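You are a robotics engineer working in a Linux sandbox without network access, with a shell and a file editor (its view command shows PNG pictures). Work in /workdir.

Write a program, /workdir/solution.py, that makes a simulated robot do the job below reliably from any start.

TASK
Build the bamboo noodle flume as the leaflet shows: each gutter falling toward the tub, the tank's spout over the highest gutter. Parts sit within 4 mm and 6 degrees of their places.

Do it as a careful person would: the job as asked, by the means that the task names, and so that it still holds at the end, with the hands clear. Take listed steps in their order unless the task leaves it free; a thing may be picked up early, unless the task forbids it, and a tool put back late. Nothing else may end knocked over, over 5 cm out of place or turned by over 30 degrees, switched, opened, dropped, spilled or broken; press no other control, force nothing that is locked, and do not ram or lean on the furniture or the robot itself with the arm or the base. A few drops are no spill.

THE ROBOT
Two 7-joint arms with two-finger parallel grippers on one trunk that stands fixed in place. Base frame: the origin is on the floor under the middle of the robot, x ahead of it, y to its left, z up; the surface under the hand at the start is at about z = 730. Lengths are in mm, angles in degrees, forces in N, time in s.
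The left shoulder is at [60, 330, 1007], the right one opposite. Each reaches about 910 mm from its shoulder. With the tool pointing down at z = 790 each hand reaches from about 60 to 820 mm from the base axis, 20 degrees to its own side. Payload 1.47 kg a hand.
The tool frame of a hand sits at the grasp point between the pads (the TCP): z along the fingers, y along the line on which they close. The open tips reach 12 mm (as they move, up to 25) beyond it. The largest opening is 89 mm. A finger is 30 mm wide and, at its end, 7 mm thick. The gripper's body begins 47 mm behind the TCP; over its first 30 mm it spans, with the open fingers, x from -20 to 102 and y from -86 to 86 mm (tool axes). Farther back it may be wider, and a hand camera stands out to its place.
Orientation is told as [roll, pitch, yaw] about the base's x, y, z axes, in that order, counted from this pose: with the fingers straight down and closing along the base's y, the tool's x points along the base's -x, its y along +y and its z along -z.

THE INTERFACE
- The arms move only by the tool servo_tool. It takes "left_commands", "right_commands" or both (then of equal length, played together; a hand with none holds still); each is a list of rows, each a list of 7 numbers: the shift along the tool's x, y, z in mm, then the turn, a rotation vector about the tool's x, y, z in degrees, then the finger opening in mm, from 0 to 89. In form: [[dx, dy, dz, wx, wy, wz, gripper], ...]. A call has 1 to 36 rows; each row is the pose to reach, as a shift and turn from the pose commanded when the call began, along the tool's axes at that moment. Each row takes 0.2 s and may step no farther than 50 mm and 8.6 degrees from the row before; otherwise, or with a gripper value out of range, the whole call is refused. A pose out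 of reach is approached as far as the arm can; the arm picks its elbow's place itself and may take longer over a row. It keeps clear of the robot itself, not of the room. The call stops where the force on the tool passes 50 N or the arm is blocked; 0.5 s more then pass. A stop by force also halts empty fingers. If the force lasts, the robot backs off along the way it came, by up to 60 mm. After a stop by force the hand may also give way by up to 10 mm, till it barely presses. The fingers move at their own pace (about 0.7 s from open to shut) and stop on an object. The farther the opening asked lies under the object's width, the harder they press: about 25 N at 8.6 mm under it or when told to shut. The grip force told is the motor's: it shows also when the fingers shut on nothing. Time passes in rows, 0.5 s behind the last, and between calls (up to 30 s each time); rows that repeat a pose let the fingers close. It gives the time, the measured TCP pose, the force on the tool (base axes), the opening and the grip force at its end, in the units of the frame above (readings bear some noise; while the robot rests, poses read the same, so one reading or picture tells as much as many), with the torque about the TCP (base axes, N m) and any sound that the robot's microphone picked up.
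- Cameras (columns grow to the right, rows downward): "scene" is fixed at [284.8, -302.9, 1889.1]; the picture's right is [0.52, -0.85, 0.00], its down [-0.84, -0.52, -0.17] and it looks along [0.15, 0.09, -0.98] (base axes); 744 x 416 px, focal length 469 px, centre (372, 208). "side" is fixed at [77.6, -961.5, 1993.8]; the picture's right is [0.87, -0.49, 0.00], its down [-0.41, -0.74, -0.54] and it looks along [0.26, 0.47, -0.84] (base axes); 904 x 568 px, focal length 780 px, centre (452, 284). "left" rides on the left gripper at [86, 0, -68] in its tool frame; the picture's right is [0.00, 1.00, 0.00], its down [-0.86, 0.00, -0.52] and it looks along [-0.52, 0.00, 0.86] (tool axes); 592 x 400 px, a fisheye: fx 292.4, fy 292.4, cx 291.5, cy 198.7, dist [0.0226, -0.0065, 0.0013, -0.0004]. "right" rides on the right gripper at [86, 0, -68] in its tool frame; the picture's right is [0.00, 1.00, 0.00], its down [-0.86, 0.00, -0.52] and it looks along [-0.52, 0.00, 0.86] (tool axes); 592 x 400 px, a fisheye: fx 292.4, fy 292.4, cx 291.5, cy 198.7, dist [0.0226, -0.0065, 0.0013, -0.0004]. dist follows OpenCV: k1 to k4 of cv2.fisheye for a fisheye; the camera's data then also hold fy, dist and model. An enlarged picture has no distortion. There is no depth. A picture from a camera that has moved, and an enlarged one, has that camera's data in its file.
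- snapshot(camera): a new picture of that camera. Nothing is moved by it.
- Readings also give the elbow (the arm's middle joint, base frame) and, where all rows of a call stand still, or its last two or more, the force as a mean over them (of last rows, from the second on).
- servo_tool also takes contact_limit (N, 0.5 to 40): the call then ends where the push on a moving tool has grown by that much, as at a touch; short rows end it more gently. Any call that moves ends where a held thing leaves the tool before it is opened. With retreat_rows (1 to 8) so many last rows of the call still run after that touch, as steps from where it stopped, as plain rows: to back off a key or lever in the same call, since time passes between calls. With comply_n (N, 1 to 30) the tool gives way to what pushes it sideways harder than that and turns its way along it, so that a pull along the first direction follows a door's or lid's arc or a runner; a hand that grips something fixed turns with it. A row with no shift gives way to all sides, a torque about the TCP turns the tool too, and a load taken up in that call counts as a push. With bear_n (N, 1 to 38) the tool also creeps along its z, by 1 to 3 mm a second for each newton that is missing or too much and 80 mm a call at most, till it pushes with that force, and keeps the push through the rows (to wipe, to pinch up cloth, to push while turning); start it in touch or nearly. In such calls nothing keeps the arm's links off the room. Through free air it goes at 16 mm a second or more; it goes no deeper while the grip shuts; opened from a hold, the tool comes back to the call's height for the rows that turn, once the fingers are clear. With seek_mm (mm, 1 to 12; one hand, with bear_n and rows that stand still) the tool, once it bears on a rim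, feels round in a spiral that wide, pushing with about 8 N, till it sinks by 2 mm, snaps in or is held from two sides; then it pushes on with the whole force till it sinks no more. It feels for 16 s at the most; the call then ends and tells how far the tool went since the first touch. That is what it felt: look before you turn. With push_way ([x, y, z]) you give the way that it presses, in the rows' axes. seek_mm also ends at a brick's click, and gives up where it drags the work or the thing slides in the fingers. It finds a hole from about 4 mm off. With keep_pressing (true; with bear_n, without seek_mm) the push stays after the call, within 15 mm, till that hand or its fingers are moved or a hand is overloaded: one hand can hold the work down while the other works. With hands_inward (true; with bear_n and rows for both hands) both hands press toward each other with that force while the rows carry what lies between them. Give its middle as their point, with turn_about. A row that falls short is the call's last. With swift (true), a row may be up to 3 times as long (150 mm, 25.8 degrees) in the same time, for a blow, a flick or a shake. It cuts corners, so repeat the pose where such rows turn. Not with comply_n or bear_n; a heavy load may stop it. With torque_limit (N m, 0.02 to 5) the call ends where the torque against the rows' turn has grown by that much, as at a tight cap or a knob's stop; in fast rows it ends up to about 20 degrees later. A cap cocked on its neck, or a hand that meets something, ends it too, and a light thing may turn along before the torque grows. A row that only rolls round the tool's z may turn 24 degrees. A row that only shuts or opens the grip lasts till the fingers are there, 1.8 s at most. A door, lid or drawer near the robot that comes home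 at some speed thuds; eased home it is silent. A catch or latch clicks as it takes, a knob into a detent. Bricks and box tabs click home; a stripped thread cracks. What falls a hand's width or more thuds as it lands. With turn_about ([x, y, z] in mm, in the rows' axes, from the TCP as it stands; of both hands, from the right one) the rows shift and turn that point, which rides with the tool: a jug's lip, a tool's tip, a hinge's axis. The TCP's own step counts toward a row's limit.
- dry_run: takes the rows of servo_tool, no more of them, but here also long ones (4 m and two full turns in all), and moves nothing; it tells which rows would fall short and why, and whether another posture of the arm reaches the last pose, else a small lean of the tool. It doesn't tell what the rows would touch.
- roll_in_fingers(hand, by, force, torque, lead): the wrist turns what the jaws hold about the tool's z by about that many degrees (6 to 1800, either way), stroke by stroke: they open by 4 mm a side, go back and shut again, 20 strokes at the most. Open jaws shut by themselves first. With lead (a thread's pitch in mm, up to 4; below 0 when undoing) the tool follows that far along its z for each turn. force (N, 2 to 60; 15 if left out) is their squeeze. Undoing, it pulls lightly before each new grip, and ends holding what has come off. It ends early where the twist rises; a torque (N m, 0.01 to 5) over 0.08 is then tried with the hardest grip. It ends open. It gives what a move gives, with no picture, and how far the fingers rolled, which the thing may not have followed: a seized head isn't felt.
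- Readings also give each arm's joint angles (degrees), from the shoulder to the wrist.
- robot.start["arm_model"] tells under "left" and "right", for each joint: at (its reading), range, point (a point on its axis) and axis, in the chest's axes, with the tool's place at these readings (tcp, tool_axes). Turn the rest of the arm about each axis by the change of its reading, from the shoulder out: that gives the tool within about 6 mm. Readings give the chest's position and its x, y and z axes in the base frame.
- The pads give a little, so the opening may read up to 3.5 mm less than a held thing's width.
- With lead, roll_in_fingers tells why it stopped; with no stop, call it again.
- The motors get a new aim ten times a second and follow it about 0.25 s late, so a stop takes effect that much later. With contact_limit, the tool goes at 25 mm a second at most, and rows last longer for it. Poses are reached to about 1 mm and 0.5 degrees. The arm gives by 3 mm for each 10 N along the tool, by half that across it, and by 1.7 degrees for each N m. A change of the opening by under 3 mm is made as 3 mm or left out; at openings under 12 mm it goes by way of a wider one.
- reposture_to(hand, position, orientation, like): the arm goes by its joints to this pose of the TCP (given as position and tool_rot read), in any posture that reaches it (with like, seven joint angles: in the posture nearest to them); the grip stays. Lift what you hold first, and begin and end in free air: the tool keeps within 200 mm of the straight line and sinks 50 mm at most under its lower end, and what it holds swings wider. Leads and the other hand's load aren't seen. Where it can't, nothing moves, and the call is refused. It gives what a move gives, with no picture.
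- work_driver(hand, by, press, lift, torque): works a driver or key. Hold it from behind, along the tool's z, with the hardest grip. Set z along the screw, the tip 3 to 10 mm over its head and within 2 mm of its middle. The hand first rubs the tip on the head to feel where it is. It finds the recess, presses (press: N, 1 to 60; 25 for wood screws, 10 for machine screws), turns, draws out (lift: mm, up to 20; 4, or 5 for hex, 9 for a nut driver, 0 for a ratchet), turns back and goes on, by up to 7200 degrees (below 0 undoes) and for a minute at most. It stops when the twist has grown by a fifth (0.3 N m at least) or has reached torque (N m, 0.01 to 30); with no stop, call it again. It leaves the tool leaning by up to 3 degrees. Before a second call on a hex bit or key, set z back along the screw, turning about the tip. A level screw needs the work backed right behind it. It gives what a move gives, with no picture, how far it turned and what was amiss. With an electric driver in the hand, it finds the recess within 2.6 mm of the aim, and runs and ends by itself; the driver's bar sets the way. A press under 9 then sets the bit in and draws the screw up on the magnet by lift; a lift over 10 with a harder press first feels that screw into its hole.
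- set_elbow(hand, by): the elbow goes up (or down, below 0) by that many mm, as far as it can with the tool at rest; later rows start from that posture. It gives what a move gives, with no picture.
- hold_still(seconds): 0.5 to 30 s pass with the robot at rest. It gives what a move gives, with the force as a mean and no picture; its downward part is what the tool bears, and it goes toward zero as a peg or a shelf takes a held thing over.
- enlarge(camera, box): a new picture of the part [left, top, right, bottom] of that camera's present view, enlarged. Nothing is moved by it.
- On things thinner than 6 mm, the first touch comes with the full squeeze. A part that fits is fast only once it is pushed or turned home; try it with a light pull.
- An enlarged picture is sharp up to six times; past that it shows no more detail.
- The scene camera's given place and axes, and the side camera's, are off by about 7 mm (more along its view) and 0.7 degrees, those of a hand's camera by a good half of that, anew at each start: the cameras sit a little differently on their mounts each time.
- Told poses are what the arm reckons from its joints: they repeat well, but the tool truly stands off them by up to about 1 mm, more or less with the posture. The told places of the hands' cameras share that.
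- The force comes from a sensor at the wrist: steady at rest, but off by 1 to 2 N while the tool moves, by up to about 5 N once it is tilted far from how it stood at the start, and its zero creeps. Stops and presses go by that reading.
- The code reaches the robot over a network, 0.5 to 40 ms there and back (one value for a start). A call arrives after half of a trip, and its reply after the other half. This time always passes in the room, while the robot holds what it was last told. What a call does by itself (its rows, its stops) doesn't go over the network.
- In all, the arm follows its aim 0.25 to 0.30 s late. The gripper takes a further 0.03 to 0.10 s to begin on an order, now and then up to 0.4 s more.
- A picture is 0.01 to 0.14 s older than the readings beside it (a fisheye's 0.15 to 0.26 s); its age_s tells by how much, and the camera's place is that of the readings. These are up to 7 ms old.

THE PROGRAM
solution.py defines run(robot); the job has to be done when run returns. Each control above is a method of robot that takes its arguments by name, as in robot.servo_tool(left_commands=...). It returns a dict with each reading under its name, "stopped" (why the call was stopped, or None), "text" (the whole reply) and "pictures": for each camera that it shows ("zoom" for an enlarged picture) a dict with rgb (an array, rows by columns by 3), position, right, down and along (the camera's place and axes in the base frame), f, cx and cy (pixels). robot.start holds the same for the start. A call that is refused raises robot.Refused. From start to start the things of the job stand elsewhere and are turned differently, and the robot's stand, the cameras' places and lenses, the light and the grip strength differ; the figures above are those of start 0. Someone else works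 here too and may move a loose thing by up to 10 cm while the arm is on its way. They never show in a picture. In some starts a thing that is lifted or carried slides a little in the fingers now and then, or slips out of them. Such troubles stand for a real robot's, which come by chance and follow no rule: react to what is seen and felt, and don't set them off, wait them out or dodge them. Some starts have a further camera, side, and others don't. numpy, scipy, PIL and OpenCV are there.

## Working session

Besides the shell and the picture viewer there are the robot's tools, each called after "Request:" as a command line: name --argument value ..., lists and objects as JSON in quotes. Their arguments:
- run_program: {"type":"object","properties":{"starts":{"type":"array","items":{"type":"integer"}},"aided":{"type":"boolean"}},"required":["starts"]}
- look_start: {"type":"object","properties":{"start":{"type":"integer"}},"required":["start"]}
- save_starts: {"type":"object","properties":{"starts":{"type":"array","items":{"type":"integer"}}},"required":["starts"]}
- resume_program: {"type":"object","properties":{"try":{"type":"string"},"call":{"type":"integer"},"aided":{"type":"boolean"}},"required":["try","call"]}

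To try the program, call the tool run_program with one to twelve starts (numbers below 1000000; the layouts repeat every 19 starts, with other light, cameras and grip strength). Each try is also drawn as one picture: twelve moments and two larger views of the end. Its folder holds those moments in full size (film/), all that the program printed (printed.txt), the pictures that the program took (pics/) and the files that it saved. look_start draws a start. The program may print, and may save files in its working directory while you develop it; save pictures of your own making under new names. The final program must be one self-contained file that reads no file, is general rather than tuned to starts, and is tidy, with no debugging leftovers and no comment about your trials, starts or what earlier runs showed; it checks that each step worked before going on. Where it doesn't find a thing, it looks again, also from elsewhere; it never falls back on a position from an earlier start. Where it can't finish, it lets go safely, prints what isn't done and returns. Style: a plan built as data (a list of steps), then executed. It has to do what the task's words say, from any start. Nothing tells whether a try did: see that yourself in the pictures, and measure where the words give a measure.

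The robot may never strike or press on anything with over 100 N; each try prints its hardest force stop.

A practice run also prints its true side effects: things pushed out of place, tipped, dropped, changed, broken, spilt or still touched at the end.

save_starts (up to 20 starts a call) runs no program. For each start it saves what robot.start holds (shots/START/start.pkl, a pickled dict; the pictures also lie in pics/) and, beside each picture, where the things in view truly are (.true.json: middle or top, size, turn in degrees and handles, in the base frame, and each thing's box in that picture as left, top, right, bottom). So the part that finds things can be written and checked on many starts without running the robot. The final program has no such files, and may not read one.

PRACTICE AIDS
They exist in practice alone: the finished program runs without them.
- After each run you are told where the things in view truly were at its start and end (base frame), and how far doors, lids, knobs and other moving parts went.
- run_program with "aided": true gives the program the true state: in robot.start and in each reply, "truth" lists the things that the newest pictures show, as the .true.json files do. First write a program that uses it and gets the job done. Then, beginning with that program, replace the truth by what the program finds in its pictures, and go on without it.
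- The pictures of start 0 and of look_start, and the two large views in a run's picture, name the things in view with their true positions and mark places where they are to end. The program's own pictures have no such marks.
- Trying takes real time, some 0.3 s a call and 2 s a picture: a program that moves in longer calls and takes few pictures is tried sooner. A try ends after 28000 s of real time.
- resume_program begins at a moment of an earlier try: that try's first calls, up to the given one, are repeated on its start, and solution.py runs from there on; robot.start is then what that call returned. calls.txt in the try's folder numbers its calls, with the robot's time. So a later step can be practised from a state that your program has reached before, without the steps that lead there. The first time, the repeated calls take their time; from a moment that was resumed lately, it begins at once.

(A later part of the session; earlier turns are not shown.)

Request:
run_program --starts '[0,2,3,9]'

```text
start 0: the program ran to its end; ended at 2269 s after 2043 calls; force stops 0; side effects: flume post6 on the floor; picture: runs/010_start0/film.png
truly, at the start (base frame, mm): flume board middle [537.0, -250.0, 740.0], turned -90.0 degrees; tank post middle [411.0, -68.0, 817.0], turned -90.0 degrees; long post middle [410.0, -348.0, 801.0], turned -90.0 degrees; long post middle [411.0, -180.0, 801.0], turned -90.0 degrees; medium post middle [416.0, -567.0, 778.0], turned 160.0 degrees; medium post middle [675.0, -156.0, 778.0], turned -139.0 degrees; short post middle [411.0, -124.0, 769.0], turned -90.0 degrees; short post middle [410.0, -292.0, 769.0], turned -90.0 degrees; bamboo gutter middle [327.0, -41.0, 752.0], turned -85.0 degrees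; bamboo gutter middle [306.0, -246.0, 752.0], turned -94.0 degrees; bamboo gutter middle [321.0, -500.0, 752.0], turned 89.0 degrees; bamboo tank middle [612.0, 177.0, 770.0], turned 35.0 degrees; tank lid middle [433.0, 150.0, 743.0], turned -123.0 degrees; noodle tub middle [717.0, -570.0, 749.0], turned -180.0 degrees; straining basket middle [572.0, -668.0, 752.0], turned 74.0 degrees; dipping cup middle [322.0, 128.0, 758.0], turned -92.0 degrees
truly, at the end (base frame, mm): flume board middle [537.0, -250.0, 740.0], turned -90.0 degrees; tank post middle [561.0, 24.0, 817.0], turned -72.0 degrees; long post middle [560.0, -129.0, 801.0], turned -78.0 degrees; long post middle [561.0, -50.0, 801.0], turned -96.0 degrees; medium post middle [560.0, -269.0, 785.0], turned -157.0 degrees; medium post middle [561.0, -188.0, 785.0], turned -83.0 degrees; short post middle [561.0, -329.0, 769.0], turned -138.0 degrees; short post middle [227.0, -286.0, 14.0], turned -18.0 degrees; bamboo gutter middle [560.0, -228.0, 844.0], turned -90.0 degrees; bamboo gutter middle [561.0, -88.0, 876.0], turned -90.0 degrees; bamboo gutter middle [321.0, -500.0, 752.0], turned 89.0 degrees; bamboo tank middle [560.0, 10.0, 926.0], turned -91.0 degrees; tank lid middle [560.0, 25.0, 972.0], turned -141.0 degrees; noodle tub middle [560.0, -491.0, 762.0], turned 162.0 degrees; straining basket middle [560.0, -493.0, 772.0], turned 91.0 degrees; dipping cup middle [494.0, -159.0, 771.0], turned 84.0 degrees
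post 2: the short post doesn't go into its place
post 2: the short post doesn't go into its place
post 2: things were moved
post 1: no short post is to be seen
post 1: no short post is to be seen
post 1: no short post is to be seen
post 1: no hand can bring the short post to its place
post 1: no hand can bring the short post to its place
post 1: no hand can bring the short post to its place
first cup: the cup doesn't go into its place
first cup: the cup doesn't go into its place
first cup: the cup doesn't go into its place
first cup: the cup doesn't go into its place
Not done: post 1, lowest gutter

start 2: the program ran to its end; ended at 1543 s after 1336 calls; force stops 0; side effects: none; picture: runs/010_start2/film.png
truly, at the start (base frame, mm): flume board middle [637.0, -200.0, 740.0], turned -90.0 degrees; tank post middle [500.0, -32.0, 817.0], turned -90.0 degrees; long post middle [500.0, -312.0, 801.0], turned -90.0 degrees; long post middle [500.0, -144.0, 801.0], turned -90.0 degrees; medium post middle [420.0, -524.0, 778.0], turned 34.0 degrees; medium post middle [371.0, -194.0, 778.0], turned -83.0 degrees; short post middle [368.0, -116.0, 762.0], turned 40.0 degrees; short post middle [366.0, -272.0, 762.0], turned -119.0 degrees; bamboo gutter middle [416.0, 25.0, 752.0], turned 80.0 degrees; bamboo gutter middle [435.0, -197.0, 752.0], turned -89.0 degrees; bamboo gutter middle [425.0, -397.0, 752.0], turned -90.0 degrees; bamboo tank middle [858.0, 161.0, 770.0], turned -70.0 degrees; tank lid middle [496.0, 292.0, 743.0], turned -137.0 degrees; noodle tub middle [787.0, -648.0, 749.0], turned 52.0 degrees; straining basket middle [512.0, -586.0, 752.0], turned 83.0 degrees; dipping cup middle [559.0, 151.0, 758.0], turned -97.0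 degrees
truly, at the end (base frame, mm): flume board middle [637.0, -201.0, 740.0], turned -90.0 degrees; tank post middle [660.0, 75.0, 817.0], turned -73.0 degrees; long post middle [660.0, -80.0, 801.0], turned -72.0 degrees; long post middle [660.0, 1.0, 801.0], turned -60.0 degrees; medium post middle [661.0, -139.0, 785.0], turned 64.0 degrees; medium post middle [660.0, -220.0, 785.0], turned -101.0 degrees; short post middle [660.0, -280.0, 769.0], turned -36.0 degrees; short post middle [659.0, -359.0, 769.0], turned 141.0 degrees; bamboo gutter middle [660.0, -319.0, 812.0], turned -90.0 degrees; bamboo gutter middle [659.0, -179.0, 844.0], turned -91.0 degrees; bamboo gutter middle [661.0, -39.0, 876.0], turned -91.0 degrees; bamboo tank middle [660.0, 61.0, 926.0], turned -89.0 degrees; tank lid middle [660.0, 75.0, 972.0], turned 134.0 degrees; noodle tub middle [659.0, -441.0, 762.0], turned 26.0 degrees; straining basket middle [658.0, -442.0, 772.0], turned 105.0 degrees; dipping cup middle [558.0, 151.0, 758.0], turned -100.0 degrees
post 2: things were moved
post 2: things were moved
post 2: the short post doesn't go into its place
post 1: the short post doesn't go into its place
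first cup: the cup doesn't go into its place
second cup: the right arm didn't arrive (out of reach)
second cup: the right arm didn't arrive (out of reach)
second cup: the right arm didn't arrive (out of reach)
second cup: the right arm didn't arrive (out of reach)
second cup: the right arm didn't arrive (out of reach)
second cup: the right arm didn't arrive (out of reach)
Not done: second cup

start 3: the program ran to its end; ended at 1446 s after 1273 calls; force stops 0; side effects: none; picture: runs/010_start3/film.png
truly, at the start (base frame, mm): flume board middle [538.0, -316.0, 740.0], turned -90.0 degrees; tank post middle [409.0, -128.0, 817.0], turned -91.0 degrees; long post middle [405.0, -407.0, 801.0], turned -91.0 degrees; long post middle [407.0, -239.0, 801.0], turned -91.0 degrees; medium post middle [404.0, -463.0, 785.0], turned -91.0 degrees; medium post middle [320.0, 20.0, 778.0], turned 157.0 degrees; short post middle [313.0, 113.0, 762.0], turned -2.0 degrees; short post middle [658.0, -196.0, 762.0], turned -174.0 degrees; bamboo gutter middle [325.0, -101.0, 752.0], turned -89.0 degrees; bamboo gutter middle [310.0, -303.0, 752.0], turned -103.0 degrees; bamboo gutter middle [295.0, -510.0, 752.0], turned -93.0 degrees; bamboo tank middle [585.0, 118.0, 770.0], turned -55.0 degrees; tank lid middle [407.0, 78.0, 743.0], turned -173.0 degrees; noodle tub middle [714.0, -714.0, 749.0], turned 119.0 degrees; straining basket middle [433.0, -795.0, 752.0], turned -64.0 degrees; dipping cup middle [400.0, -49.0, 758.0], turned 91.0 degrees
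truly, at the end (base frame, mm): flume board middle [538.0, -314.0, 740.0], turned -90.0 degrees; tank post middle [562.0, -38.0, 817.0], turned -86.0 degrees; long post middle [562.0, -193.0, 801.0], turned 0.0 degrees; long post middle [562.0, -112.0, 801.0], turned -76.0 degrees; medium post middle [560.0, -333.0, 785.0], turned -73.0 degrees; medium post middle [561.0, -252.0, 785.0], turned 115.0 degrees; short post middle [561.0, -392.0, 769.0], turned -58.0 degrees; short post middle [697.0, -246.0, 744.0], turned 133.0 degrees; bamboo gutter middle [562.0, -152.0, 876.0], turned -90.0 degrees; bamboo gutter middle [310.0, -303.0, 752.0], turned -103.0 degrees; bamboo gutter middle [560.0, -292.0, 844.0], turned -91.0 degrees; bamboo tank middle [563.0, -53.0, 926.0], turned -88.0 degrees; tank lid middle [562.0, -38.0, 972.0], turned 167.0 degrees; noodle tub middle [559.0, -554.0, 762.0], turned 172.0 degrees; straining basket middle [558.0, -554.0, 772.0], turned -33.0 degrees; dipping cup middle [495.0, -222.0, 771.0], turned -22.0 degrees
post 6: the long post slipped out of the fingers
post 1: the right arm didn't arrive (out of reach)
post 1: the right arm didn't arrive (out of reach)
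post 1: things were moved
post 1: no hand can bring the short post to its place
post 1: no hand can bring the short post to its place
post 1: no hand can bring the short post to its place
middle gutter: the gutter doesn't go into its place
Not done: post 1, lowest gutter

start 9: the program ran to its end; ended at 1119 s after 912 calls; force stops 1, the hardest at 50 N; side effects: none; picture: runs/010_start9/film.png
truly, at the start (base frame, mm): flume board middle [522.0, -223.0, 740.0], turned -90.0 degrees; tank post middle [400.0, -32.0, 817.0], turned -90.0 degrees; long post middle [400.0, -312.0, 801.0], turned -90.0 degrees; long post middle [400.0, -144.0, 801.0], turned -90.0 degrees; medium post middle [391.0, -439.0, 778.0], turned 116.0 degrees; medium post middle [347.0, -72.0, 778.0], turned -166.0 degrees; short post middle [382.0, 162.0, 762.0], turned 23.0 degrees; short post middle [400.0, -256.0, 769.0], turned -90.0 degrees; bamboo gutter middle [319.0, 48.0, 752.0], turned -88.0 degrees; bamboo gutter middle [317.0, -206.0, 752.0], turned -90.0 degrees; bamboo gutter middle [320.0, -394.0, 752.0], turned -90.0 degrees; bamboo tank middle [654.0, 259.0, 770.0], turned -80.0 degrees; tank lid middle [543.0, 313.0, 743.0], turned -8.0 degrees; noodle tub middle [575.0, -652.0, 749.0], turned 85.0 degrees; straining basket middle [439.0, -629.0, 752.0], turned 77.0 degrees; dipping cup middle [509.0, 174.0, 758.0], turned 162.0 degrees
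truly, at the end (base frame, mm): flume board middle [522.0, -223.0, 740.0], turned -90.0 degrees; tank post middle [544.0, 51.0, 817.0], turned -72.0 degrees; long post middle [544.0, -102.0, 801.0], turned -60.0 degrees; long post middle [544.0, -22.0, 801.0], turned -96.0 degrees; medium post middle [546.0, -243.0, 785.0], turned 147.0 degrees; medium post middle [544.0, -162.0, 785.0], turned 152.0 degrees; short post middle [545.0, -302.0, 769.0], turned 30.0 degrees; short post middle [547.0, -374.0, 764.0], turned -179.0 degrees; bamboo gutter middle [546.0, -342.0, 810.0], turned -90.0 degrees; bamboo gutter middle [545.0, -202.0, 844.0], turned -90.0 degrees; bamboo gutter middle [544.0, -61.0, 876.0], turned -90.0 degrees; bamboo tank middle [545.0, 36.0, 926.0], turned -85.0 degrees; tank lid middle [544.0, 52.0, 972.0], turned -24.0 degrees; noodle tub middle [547.0, -465.0, 762.0], turned 101.0 degrees; straining basket middle [547.0, -465.0, 772.0], turned 106.0 degrees; dipping cup middle [479.0, -133.0, 771.0], turned -23.0 degrees
lowest gutter: the gutter wasn't where it had been
lid: the left arm didn't arrive (stopped in row 1 (left hand): the force on the tool passed its limit at 50 N (the readings are from after the stop); the commanded pose is now the measured one)
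lid: things were moved
The flume is built.
```

```bash
cd /workdir; cat > w/lg.sh <<'E'
#!/bin/bash
# usage: lg.sh run from to
awk -v a=${2:-0} -v b=${3:-99999} '$1>=a && $1<=b' /workdir/runs/$1/log.txt | cut -c1-${4:-170}
E
chmod +x w/lg.sh; w/lg.sh 010_start9 0 560 | grep -v found; tail -1 runs/010_start*/log.txt
```

```text
  63 mounts [-0.0 -2.8 6.7 0.4 -0.0 0.1] [3.8 -2.5 0.8 -0.6 -0.2 -0.4] <board [522.1 -224.0 730.0] y-89.6 t0>
  69 confirm <tub [575.7 -653.2 730.0] y0.0 t0> 1.00 [-0.2 -0.7 0.0] 0.92
  69 plan tub right 0.03 True (545,-696,772 h-36 l-0 r16) (531,-514,782 h-18 l-0 r16)
  73 confirm <tub [575.8 -654.1 730.0] y0.0 t0> 0.99 [0.1 -0.8 0.0] 0.92
  78 gap 8.40 [0.6 -0.1 -0.1]
  84 load tub 0.92 [2.2 2.3 -1.0] [0.2 -0.5 0.3]
  84 board 0.98 [-0.2 -0.1 0.8]
  88 load tub 0.95 [0.3 -0.1 0.1] [0.0 0.2 0.0]
  88 board 0.96 [0.1 -0.2 0.6]
  90   robot: stopped in row 9 (right hand): the force on the tool changed by as much as was asked; the commanded pose now lies on the row's line, as far along as the too
  90 lowered tub True 3.02 [0.7 -0.1] (0, 0)
  97 verify tub 1.00 [-0.6 0.5 3.1] [0.8 0.1 0.0]
 100 verify tub 1.00 [-0.8 0.9 3.3] [1.5 0.1 -0.0]
 103 verify tub 1.00 [-0.8 0.4 2.8] [0.3 0.4 0.0]
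 106 confirm <basket [440.2 -629.9 730.0] y0.0 t0> 1.00 [-0.3 -0.7 0.0] 0.97
 106 plan basket right 0.05 True (403,-664,787 h-48 l-0 r19) (532,-512,808 h-18 l-0 r20)
 110 confirm <basket [439.9 -630.5 730.0] y0.0 t0> 1.00 [-0.3 -0.7 0.0] 0.99
 114 gap 5.90 [-0.5 0.2 -0.2]
 120 load basket 0.98 [1.4 1.4 -0.6] [0.1 -1.1 0.2]
 120 board 0.98 [-0.1 -0.0 0.8]
 122 lowered basket False 5.99 [0.4 -0.1] (0, 0)
 129 verify basket 0.98 [-0.3 0.3 6.9] [0.3 0.4 0.0]
 132 verify basket 0.96 [0.1 0.7 8.1] [1.4 -0.8 -0.0]
 135 verify basket 0.96 [0.1 0.5 8.2] [1.3 -0.4 -0.0]
 141 confirm <tank post [399.9 -33.0 737.0] y0.0 t0> 1.00 [-0.6 0.0 0.0] 0.93
 141 plan post 7 left 0.01 True (400,-33,878 h-48 l-0 r0) (543,51,878 h-30 l-0 r0)
 145 confirm <tank post [399.3 -32.7 737.0] y0.0 t0> 0.89 [-0.6 0.3 0.0] 0.94
 148 gap 27.90 [-0.2 -0.1 0.6]
 154 load tank post 0.83 [-1.0 0.2 0.7] [0.6 0.1 -0.0]
 154 board 1.00 [0.4 0.0 0.3]
 157   robot: stopped in row 11 (left hand): the force on the tool changed by as much as was asked; the commanded pose now lies on the row's line, as far along as the too
 157 lowered tank post True -0.62 [-0.1 -0.0] (0, 0)
 164 verify post 7 1.00 [0.2 0.2 0.8] [-0.3 0.2 0.0]
 167 confirm <long post [399.6 -144.8 737.0] y0.0 t0> 1.00 [-0.8 0.4 0.0] 0.96
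 167 plan post 6 left 0.23 True (400,-145,846 h-60 l-0 r0) (544,-23,846 h-66 l-0 r0)
 171 confirm <long post [399.5 -144.7 737.0] y0.0 t0> 0.97 [-0.1 0.1 0.0] 0.96
 177 gap 27.50 [-0.2 0.3 0.3]
 183 load long post 0.91 [1.8 0.8 -1.8] [0.4 -1.1 0.0]
 183 board 1.00 [-0.1 -0.4 0.1]
 185   robot: stopped in row 11 (left hand): the force on the tool changed by as much as was asked; the commanded pose now lies on the row's line, as far along as the too
 185 lowered long post True 2.10 [0.4 -0.0] (0, 0)
 192 verify post 6 1.00 [-0.2 0.5 1.8] [-0.1 0.0 0.0]
 198 confirm <long post [400.7 -313.0 737.0] y0.0 t0> 0.98 [0.1 0.3 0.0] 0.96
 198 plan post 5 right 0.05 True (401,-313,846 h-0 l-0 r0) (544,-103,846 h30 l-0 r0)
 202 confirm <long post [400.6 -312.8 737.0] y0.0 t0> 0.94 [-0.1 0.2 0.0] 0.91
 207 gap 27.90 [-0.3 -0.5 0.0]
 213 load long post 0.86 [-3.2 0.9 -4.5] [0.2 2.0 -0.0]
 213 board 0.97 [0.3 0.1 0.4]
 218 load long post 0.80 [0.5 0.7 1.0] [0.6 -0.4 0.0]
 218 board 0.98 [0.3 0.2 0.1]
 222   robot: stopped in row 9 (right hand): the force on the tool changed by as much as was asked; the commanded pose now lies on the row's line, as far along as the too
 222 lowered long post True 4.15 [-0.4 0.1] (0, 0)
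 229 verify post 5 1.00 [0.3 -0.2 0.6] [-0.2 0.3 -0.0]
 232 confirm <medium post [347.9 -73.2 730.0] y0.0 t0> 1.00 [0.6 0.2 0.0] 0.96
 232 plan post 4 right 0.91 True (348,-74,810 h108 l10 r0) (544,-164,817 h66 l10 r0)
 236 confirm <medium post [348.1 -72.8 730.0] y0.0 t0> 0.90 [0.1 0.4 0.0] 0.94
 239 gap 27.90 [0.5 0.0 0.6]
 245 load medium post 0.90 [1.8 2.3 -1.5] [0.9 -1.2 -0.0]
 245 board 0.99 [0.8 0.0 0.3]
 247   robot: stopped in row 11 (right hand): the force on the tool changed by as much as was asked; the commanded pose now lies on the row's line, as far along as the to
 247 lowered medium post True 1.46 [-0.2 0.5] (0, 0)
 254 verify post 4 1.00 [-0.1 -0.2 0.7] [-0.2 -0.1 0.0]
 257 confirm <medium post [391.4 -439.8 730.0] y0.0 t0> 0.93 [-0.5 0.2 0.0] 0.95
 257 plan post 3 right 0.06 True (391,-440,808 h-24 l-0 r0) (545,-243,814 h6 l-0 r0)
 261 confirm <medium post [391.5 -440.0 730.0] y0.0 t0> 0.93 [0.1 -0.2 0.0] 0.94
 267 gap 27.90 [0.6 -0.4 -0.3]
 273 load medium post 0.87 [-2.3 1.1 1.3] [0.4 -0.5 -0.0]
 273 board 0.99 [-0.1 -0.0 0.2]
 279 load medium post 0.90 [0.6 0.1 -0.2] [0.2 -0.2 -0.0]
 279 board 1.00 [0.2 -0.2 0.2]
 281   robot: stopped in row 11 (right hand): the force on the tool changed by as much as was asked; the commanded pose now lies on the row's line, as far along as the to
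 281 lowered medium post True -0.84 [-0.5 -0.4] (0, 0)
 288 verify post 3 1.00 [0.5 0.9 0.9] [-0.5 0.2 -0.0]
 291 confirm <short post [383.5 161.0 730.0] y0.0 t0> 1.00 [1.1 0.0 0.0] 0.97
 291 plan post 2 right 0.62 True (383,160,778 h60 l10 r0) (545,-304,785 h66 l10 r0)
 295 confirm <short post [383.6 161.0 730.0] y0.0 t0> 0.85 [0.0 0.0 0.0] 0.88
 299 gap 27.50 [-0.7 0.5 0.2]
 306 load short post 0.86 [-1.8 1.3 1.0] [0.2 -1.3 -0.0]
 306 board 1.00 [0.6 -0.2 0.3]
 310   robot: stopped in row 8 (right hand): the force on the tool changed by as much as was asked; the commanded pose now lies on the row's line, as far along as the too
 310 lowered short post True 9.25 [0.1 -0.8] (0, 0)
 313 load short post 0.92 [0.2 -0.0 -0.2] [0.0 -0.0 -0.0]
 313 board 0.99 [0.8 -0.1 0.3]
 316   robot: stopped in row 8 (right hand): the force on the tool changed by as much as was asked; the commanded pose now lies on the row's line, as far along as the too
 316 lowered short post True 8.84 [-0.1 -1.1] (0, 0)
 319 load short post 0.93 [-0.2 0.2 -0.2] [0.0 -0.0 -0.0]
 319 board 1.00 [0.9 -0.4 0.4]
 321   robot: stopped in row 6 (right hand): the force on the tool changed by as much as was asked; the commanded pose now lies on the row's line, as far along as the too
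 321 lowered short post True 12.10 [1.6 0.5] [1.6 0.9]
 324 load short post 0.91 [0.4 -0.3 0.2] [0.1 0.1 -0.0]
 324 board 1.00 [0.8 -0.1 0.2]
 329   robot: stopped in row 11 (right hand): the force on the tool changed by as much as was asked; the commanded pose now lies on the row's line, as far along as the to
 329 lowered short post True -0.57 [-1.6 -0.6] [-1.6 -0.9]
 336 verify post 2 1.00 [-0.4 -0.1 0.6] [-0.1 0.1 0.0]
 339 confirm <short post [400.7 -257.0 737.0] y0.0 t0> 0.98 [0.1 0.3 0.0] 0.98
 339 plan post 1 right 2.66 True (401,-257,782 h12 l-0 r0) (546,-383,782 h-90 l-0 r0)
 343 confirm <short post [400.5 -257.3 737.0] y0.0 t0> 1.00 [-0.2 -0.4 0.0] 0.96
 346 gap 27.50 [-0.1 0.1 -0.1]
 352 load short post 0.91 [-3.0 0.2 1.8] [-0.2 -1.2 0.0]
 352 board 0.97 [-0.1 0.3 0.1]
 358 load short post 0.64 [-6.9 -0.1 3.7] [0.4 -5.2 -0.0]
 358 board 0.88 [-0.2 0.3 -0.1]
 363 load short post 0.72 [-2.8 0.1 2.1] [-1.0 -1.4 0.0]
 363 board 0.91 [-0.4 0.3 -0.0]
 366   robot: stopped in row 9 (right hand): the force on the tool changed by as much as was asked; the commanded pose now lies on the row's line, as far along as the too
 366 lowered short post True 4.55 [-0.1 -1.3] (0, 0)
 373 verify post 1 0.61 [-2.2 2.2 -10.8] [0.3 -0.4 -0.0]
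 376 verify post 1 0.56 [-2.0 2.5 -9.1] [0.5 -0.6 -0.0]
 379 verify post 1 0.50 [4.1 2.2 5.5] [0.3 0.0 0.0]
 382 confirm <gutter [320.3 46.6 730.0] y-87.6 t0> 0.99 [0.2 -0.0 0.0] 0.84
 382 plan lowest gutter right 0.86 True (320,47,776 h92 l-0 r0) (546,-343,837 h90 l-0 r0)
 385 confirm <gutter [316.1 46.8 730.0] y-85.3 t0> 0.42 [-4.2 0.2 0.0] 0.52
 393 TROUBLE lowest gutter the gutter wasn't where it had been
 396 confirm <gutter [311.6 96.2 730.0] y-87.9 t0> 0.94 [0.1 0.3 0.0] 0.82
 396 plan lowest gutter right 1.41 True (311,99,779 h92 l-15 r0) (546,-340,840 h90 l-15 r0)
 399 confirm <gutter [311.3 96.6 730.0] y-87.9 t0> 0.95 [-0.3 0.4 0.0] 0.71
 402 gap 43.60 [-0.7 -0.6 -0.4]
 409 load gutter 0.96 [-1.0 1.4 1.3] [2.1 0.1 -0.3]
 409 board 1.00 [0.3 -0.7 0.4]
 412 load gutter 0.98 [0.5 -0.0 -0.1] [-0.3 -0.1 0.1]
 412 board 1.00 [0.5 -0.2 0.5]
 417   robot: stopped in row 10 (right hand): the force on the tool changed by as much as was asked; the commanded pose now lies on the row's line, as far along as the to
 417 lowered gutter True -1.07 [0.3 0.2] (0, 0)
 424 verify lowest gutter 1.00 [1.1 2.6 -1.4] [7.4 3.6 -1.0]
 427 verify lowest gutter 1.00 [0.9 3.2 -1.1] [8.4 3.7 -1.2]
 430 verify lowest gutter 0.97 [0.8 2.5 -1.5] [7.0 3.5 -1.0]
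 433 confirm <gutter [317.3 -207.1 730.0] y-90.1 t0> 0.99 [0.0 0.5 0.0] 0.89
 433 plan middle gutter right 1.52 True (317,-204,779 h90 l-15 r0) (545,-200,872 h90 l-15 r0)
 436 confirm <gutter [317.2 -206.7 730.0] y-90.6 t0> 0.90 [-0.0 0.4 0.0] 0.75
 439 gap 43.60 [0.3 0.1 0.4]
 445 load gutter 0.95 [-0.9 1.3 0.5] [0.8 -0.3 -0.2]
 445 board 0.98 [0.2 -0.6 0.5]
 447   robot: stopped in row 10 (right hand): the force on the tool changed by as much as was asked; the commanded pose now lies on the row's line, as far along as the to
 447 lowered gutter True -0.54 [-0.1 -0.3] (0, 0)
 454 verify middle gutter 0.98 [0.2 2.7 0.5] [8.3 0.4 -0.4]
 457 verify middle gutter 0.99 [-0.0 2.9 0.4] [8.8 0.2 -0.5]
 460 verify middle gutter 0.99 [0.1 2.7 0.3] [8.5 0.3 -0.4]
 463 confirm <gutter [321.1 -395.3 730.0] y-89.9 t0> 0.98 [0.3 0.9 0.0] 0.92
 463 plan highest gutter right 2.13 True (321,-398,779 h-90 l-15 r0) (544,-65,904 h-90 l-15 r0)
 466 confirm <gutter [319.8 -395.4 730.0] y-90.1 t0> 0.99 [-1.3 -0.1 0.0] 0.81
 469 gap 43.60 [0.1 0.4 -0.1]
 474 load gutter 0.95 [-0.1 -0.2 0.3] [-6.2 -0.9 1.3]
 474 board 0.98 [0.5 0.8 -0.2]
 477 load gutter 0.94 [0.3 -0.1 -0.6] [-0.5 0.3 -0.1]
 477 board 1.00 [0.3 0.9 -0.4]
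 479   robot: stopped in row 10 (right hand): the force on the tool changed by as much as was asked; the commanded pose now lies on the row's line, as far along as the to
 479 lowered gutter True -0.17 [0.7 1.1] (0, 0)
 487 verify highest gutter 0.99 [-0.1 3.2 0.1] [8.6 0.2 -1.2]
 490 verify highest gutter 0.99 [-0.2 3.9 0.8] [9.9 0.6 -1.4]
 493 verify highest gutter 0.99 [-0.0 3.5 0.7] [9.3 0.6 -1.3]
 499 confirm <tank [651.7 273.0 730.0] y-79.5 t0> 0.98 [-0.0 -0.1 0.0] 0.99
 499 plan tank left 0.10 True (652,273,803 h-20 l-0 r0) (543,51,959 h-30 l-0 r0)
 503 confirm <tank [651.1 273.1 730.0] y-82.4 t0> 0.91 [-0.6 0.0 0.0] 0.99
 509 gap 53.90 [0.1 0.4 0.1]
 514 load tank 0.92 [-0.1 0.7 0.6] [-0.1 -0.1 4.8]
 514 board 1.00 [-0.1 0.4 -0.9]
 519 load tank 0.95 [-0.3 -0.1 -0.2] [0.1 0.0 0.3]
 519 board 0.98 [-0.4 0.2 0.2]
 521   robot: stopped in row 10 (left hand): the force on the tool changed by as much as was asked; the commanded pose now lies on the row's line, as far along as the too
 521 lowered tank True -0.80 [0.1 -0.5] (0, 0)
 528 verify tank 0.97 [1.3 -0.1 -0.2] [-0.6 -1.0 6.1]
 531 verify tank 0.98 [0.8 -0.1 0.4] [-1.1 -0.6 6.6]
 534 verify tank 0.95 [1.0 0.3 0.5] [0.1 -0.8 5.2]
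 537 confirm <lid [543.0 312.9 730.0] y0.0 t0> 0.99 [0.0 0.7 0.0] 0.99
 537 plan lid left 0.02 True (543,313,769 h-0 l-0 r0) (543,51,999 h-30 l-0 r0)
 540 confirm <lid [542.9 312.7 730.0] y0.0 t0> 0.88 [-0.1 -0.2 0.0] 0.93
 546 gap 17.20 [0.9 -0.2 -0.1]
 552 load lid 0.74 [-2.4 0.6 1.8] [0.2 4.4 0.0]
 552 board 0.99 [-0.1 0.6 -0.1]
 557 load lid 0.70 [4.3 -0.0 0.7] [0.0 -9.9 -0.0]
 557 board 0.95 [-0.1 0.5 -0.7]tail: option used in invalid context -- 1
```

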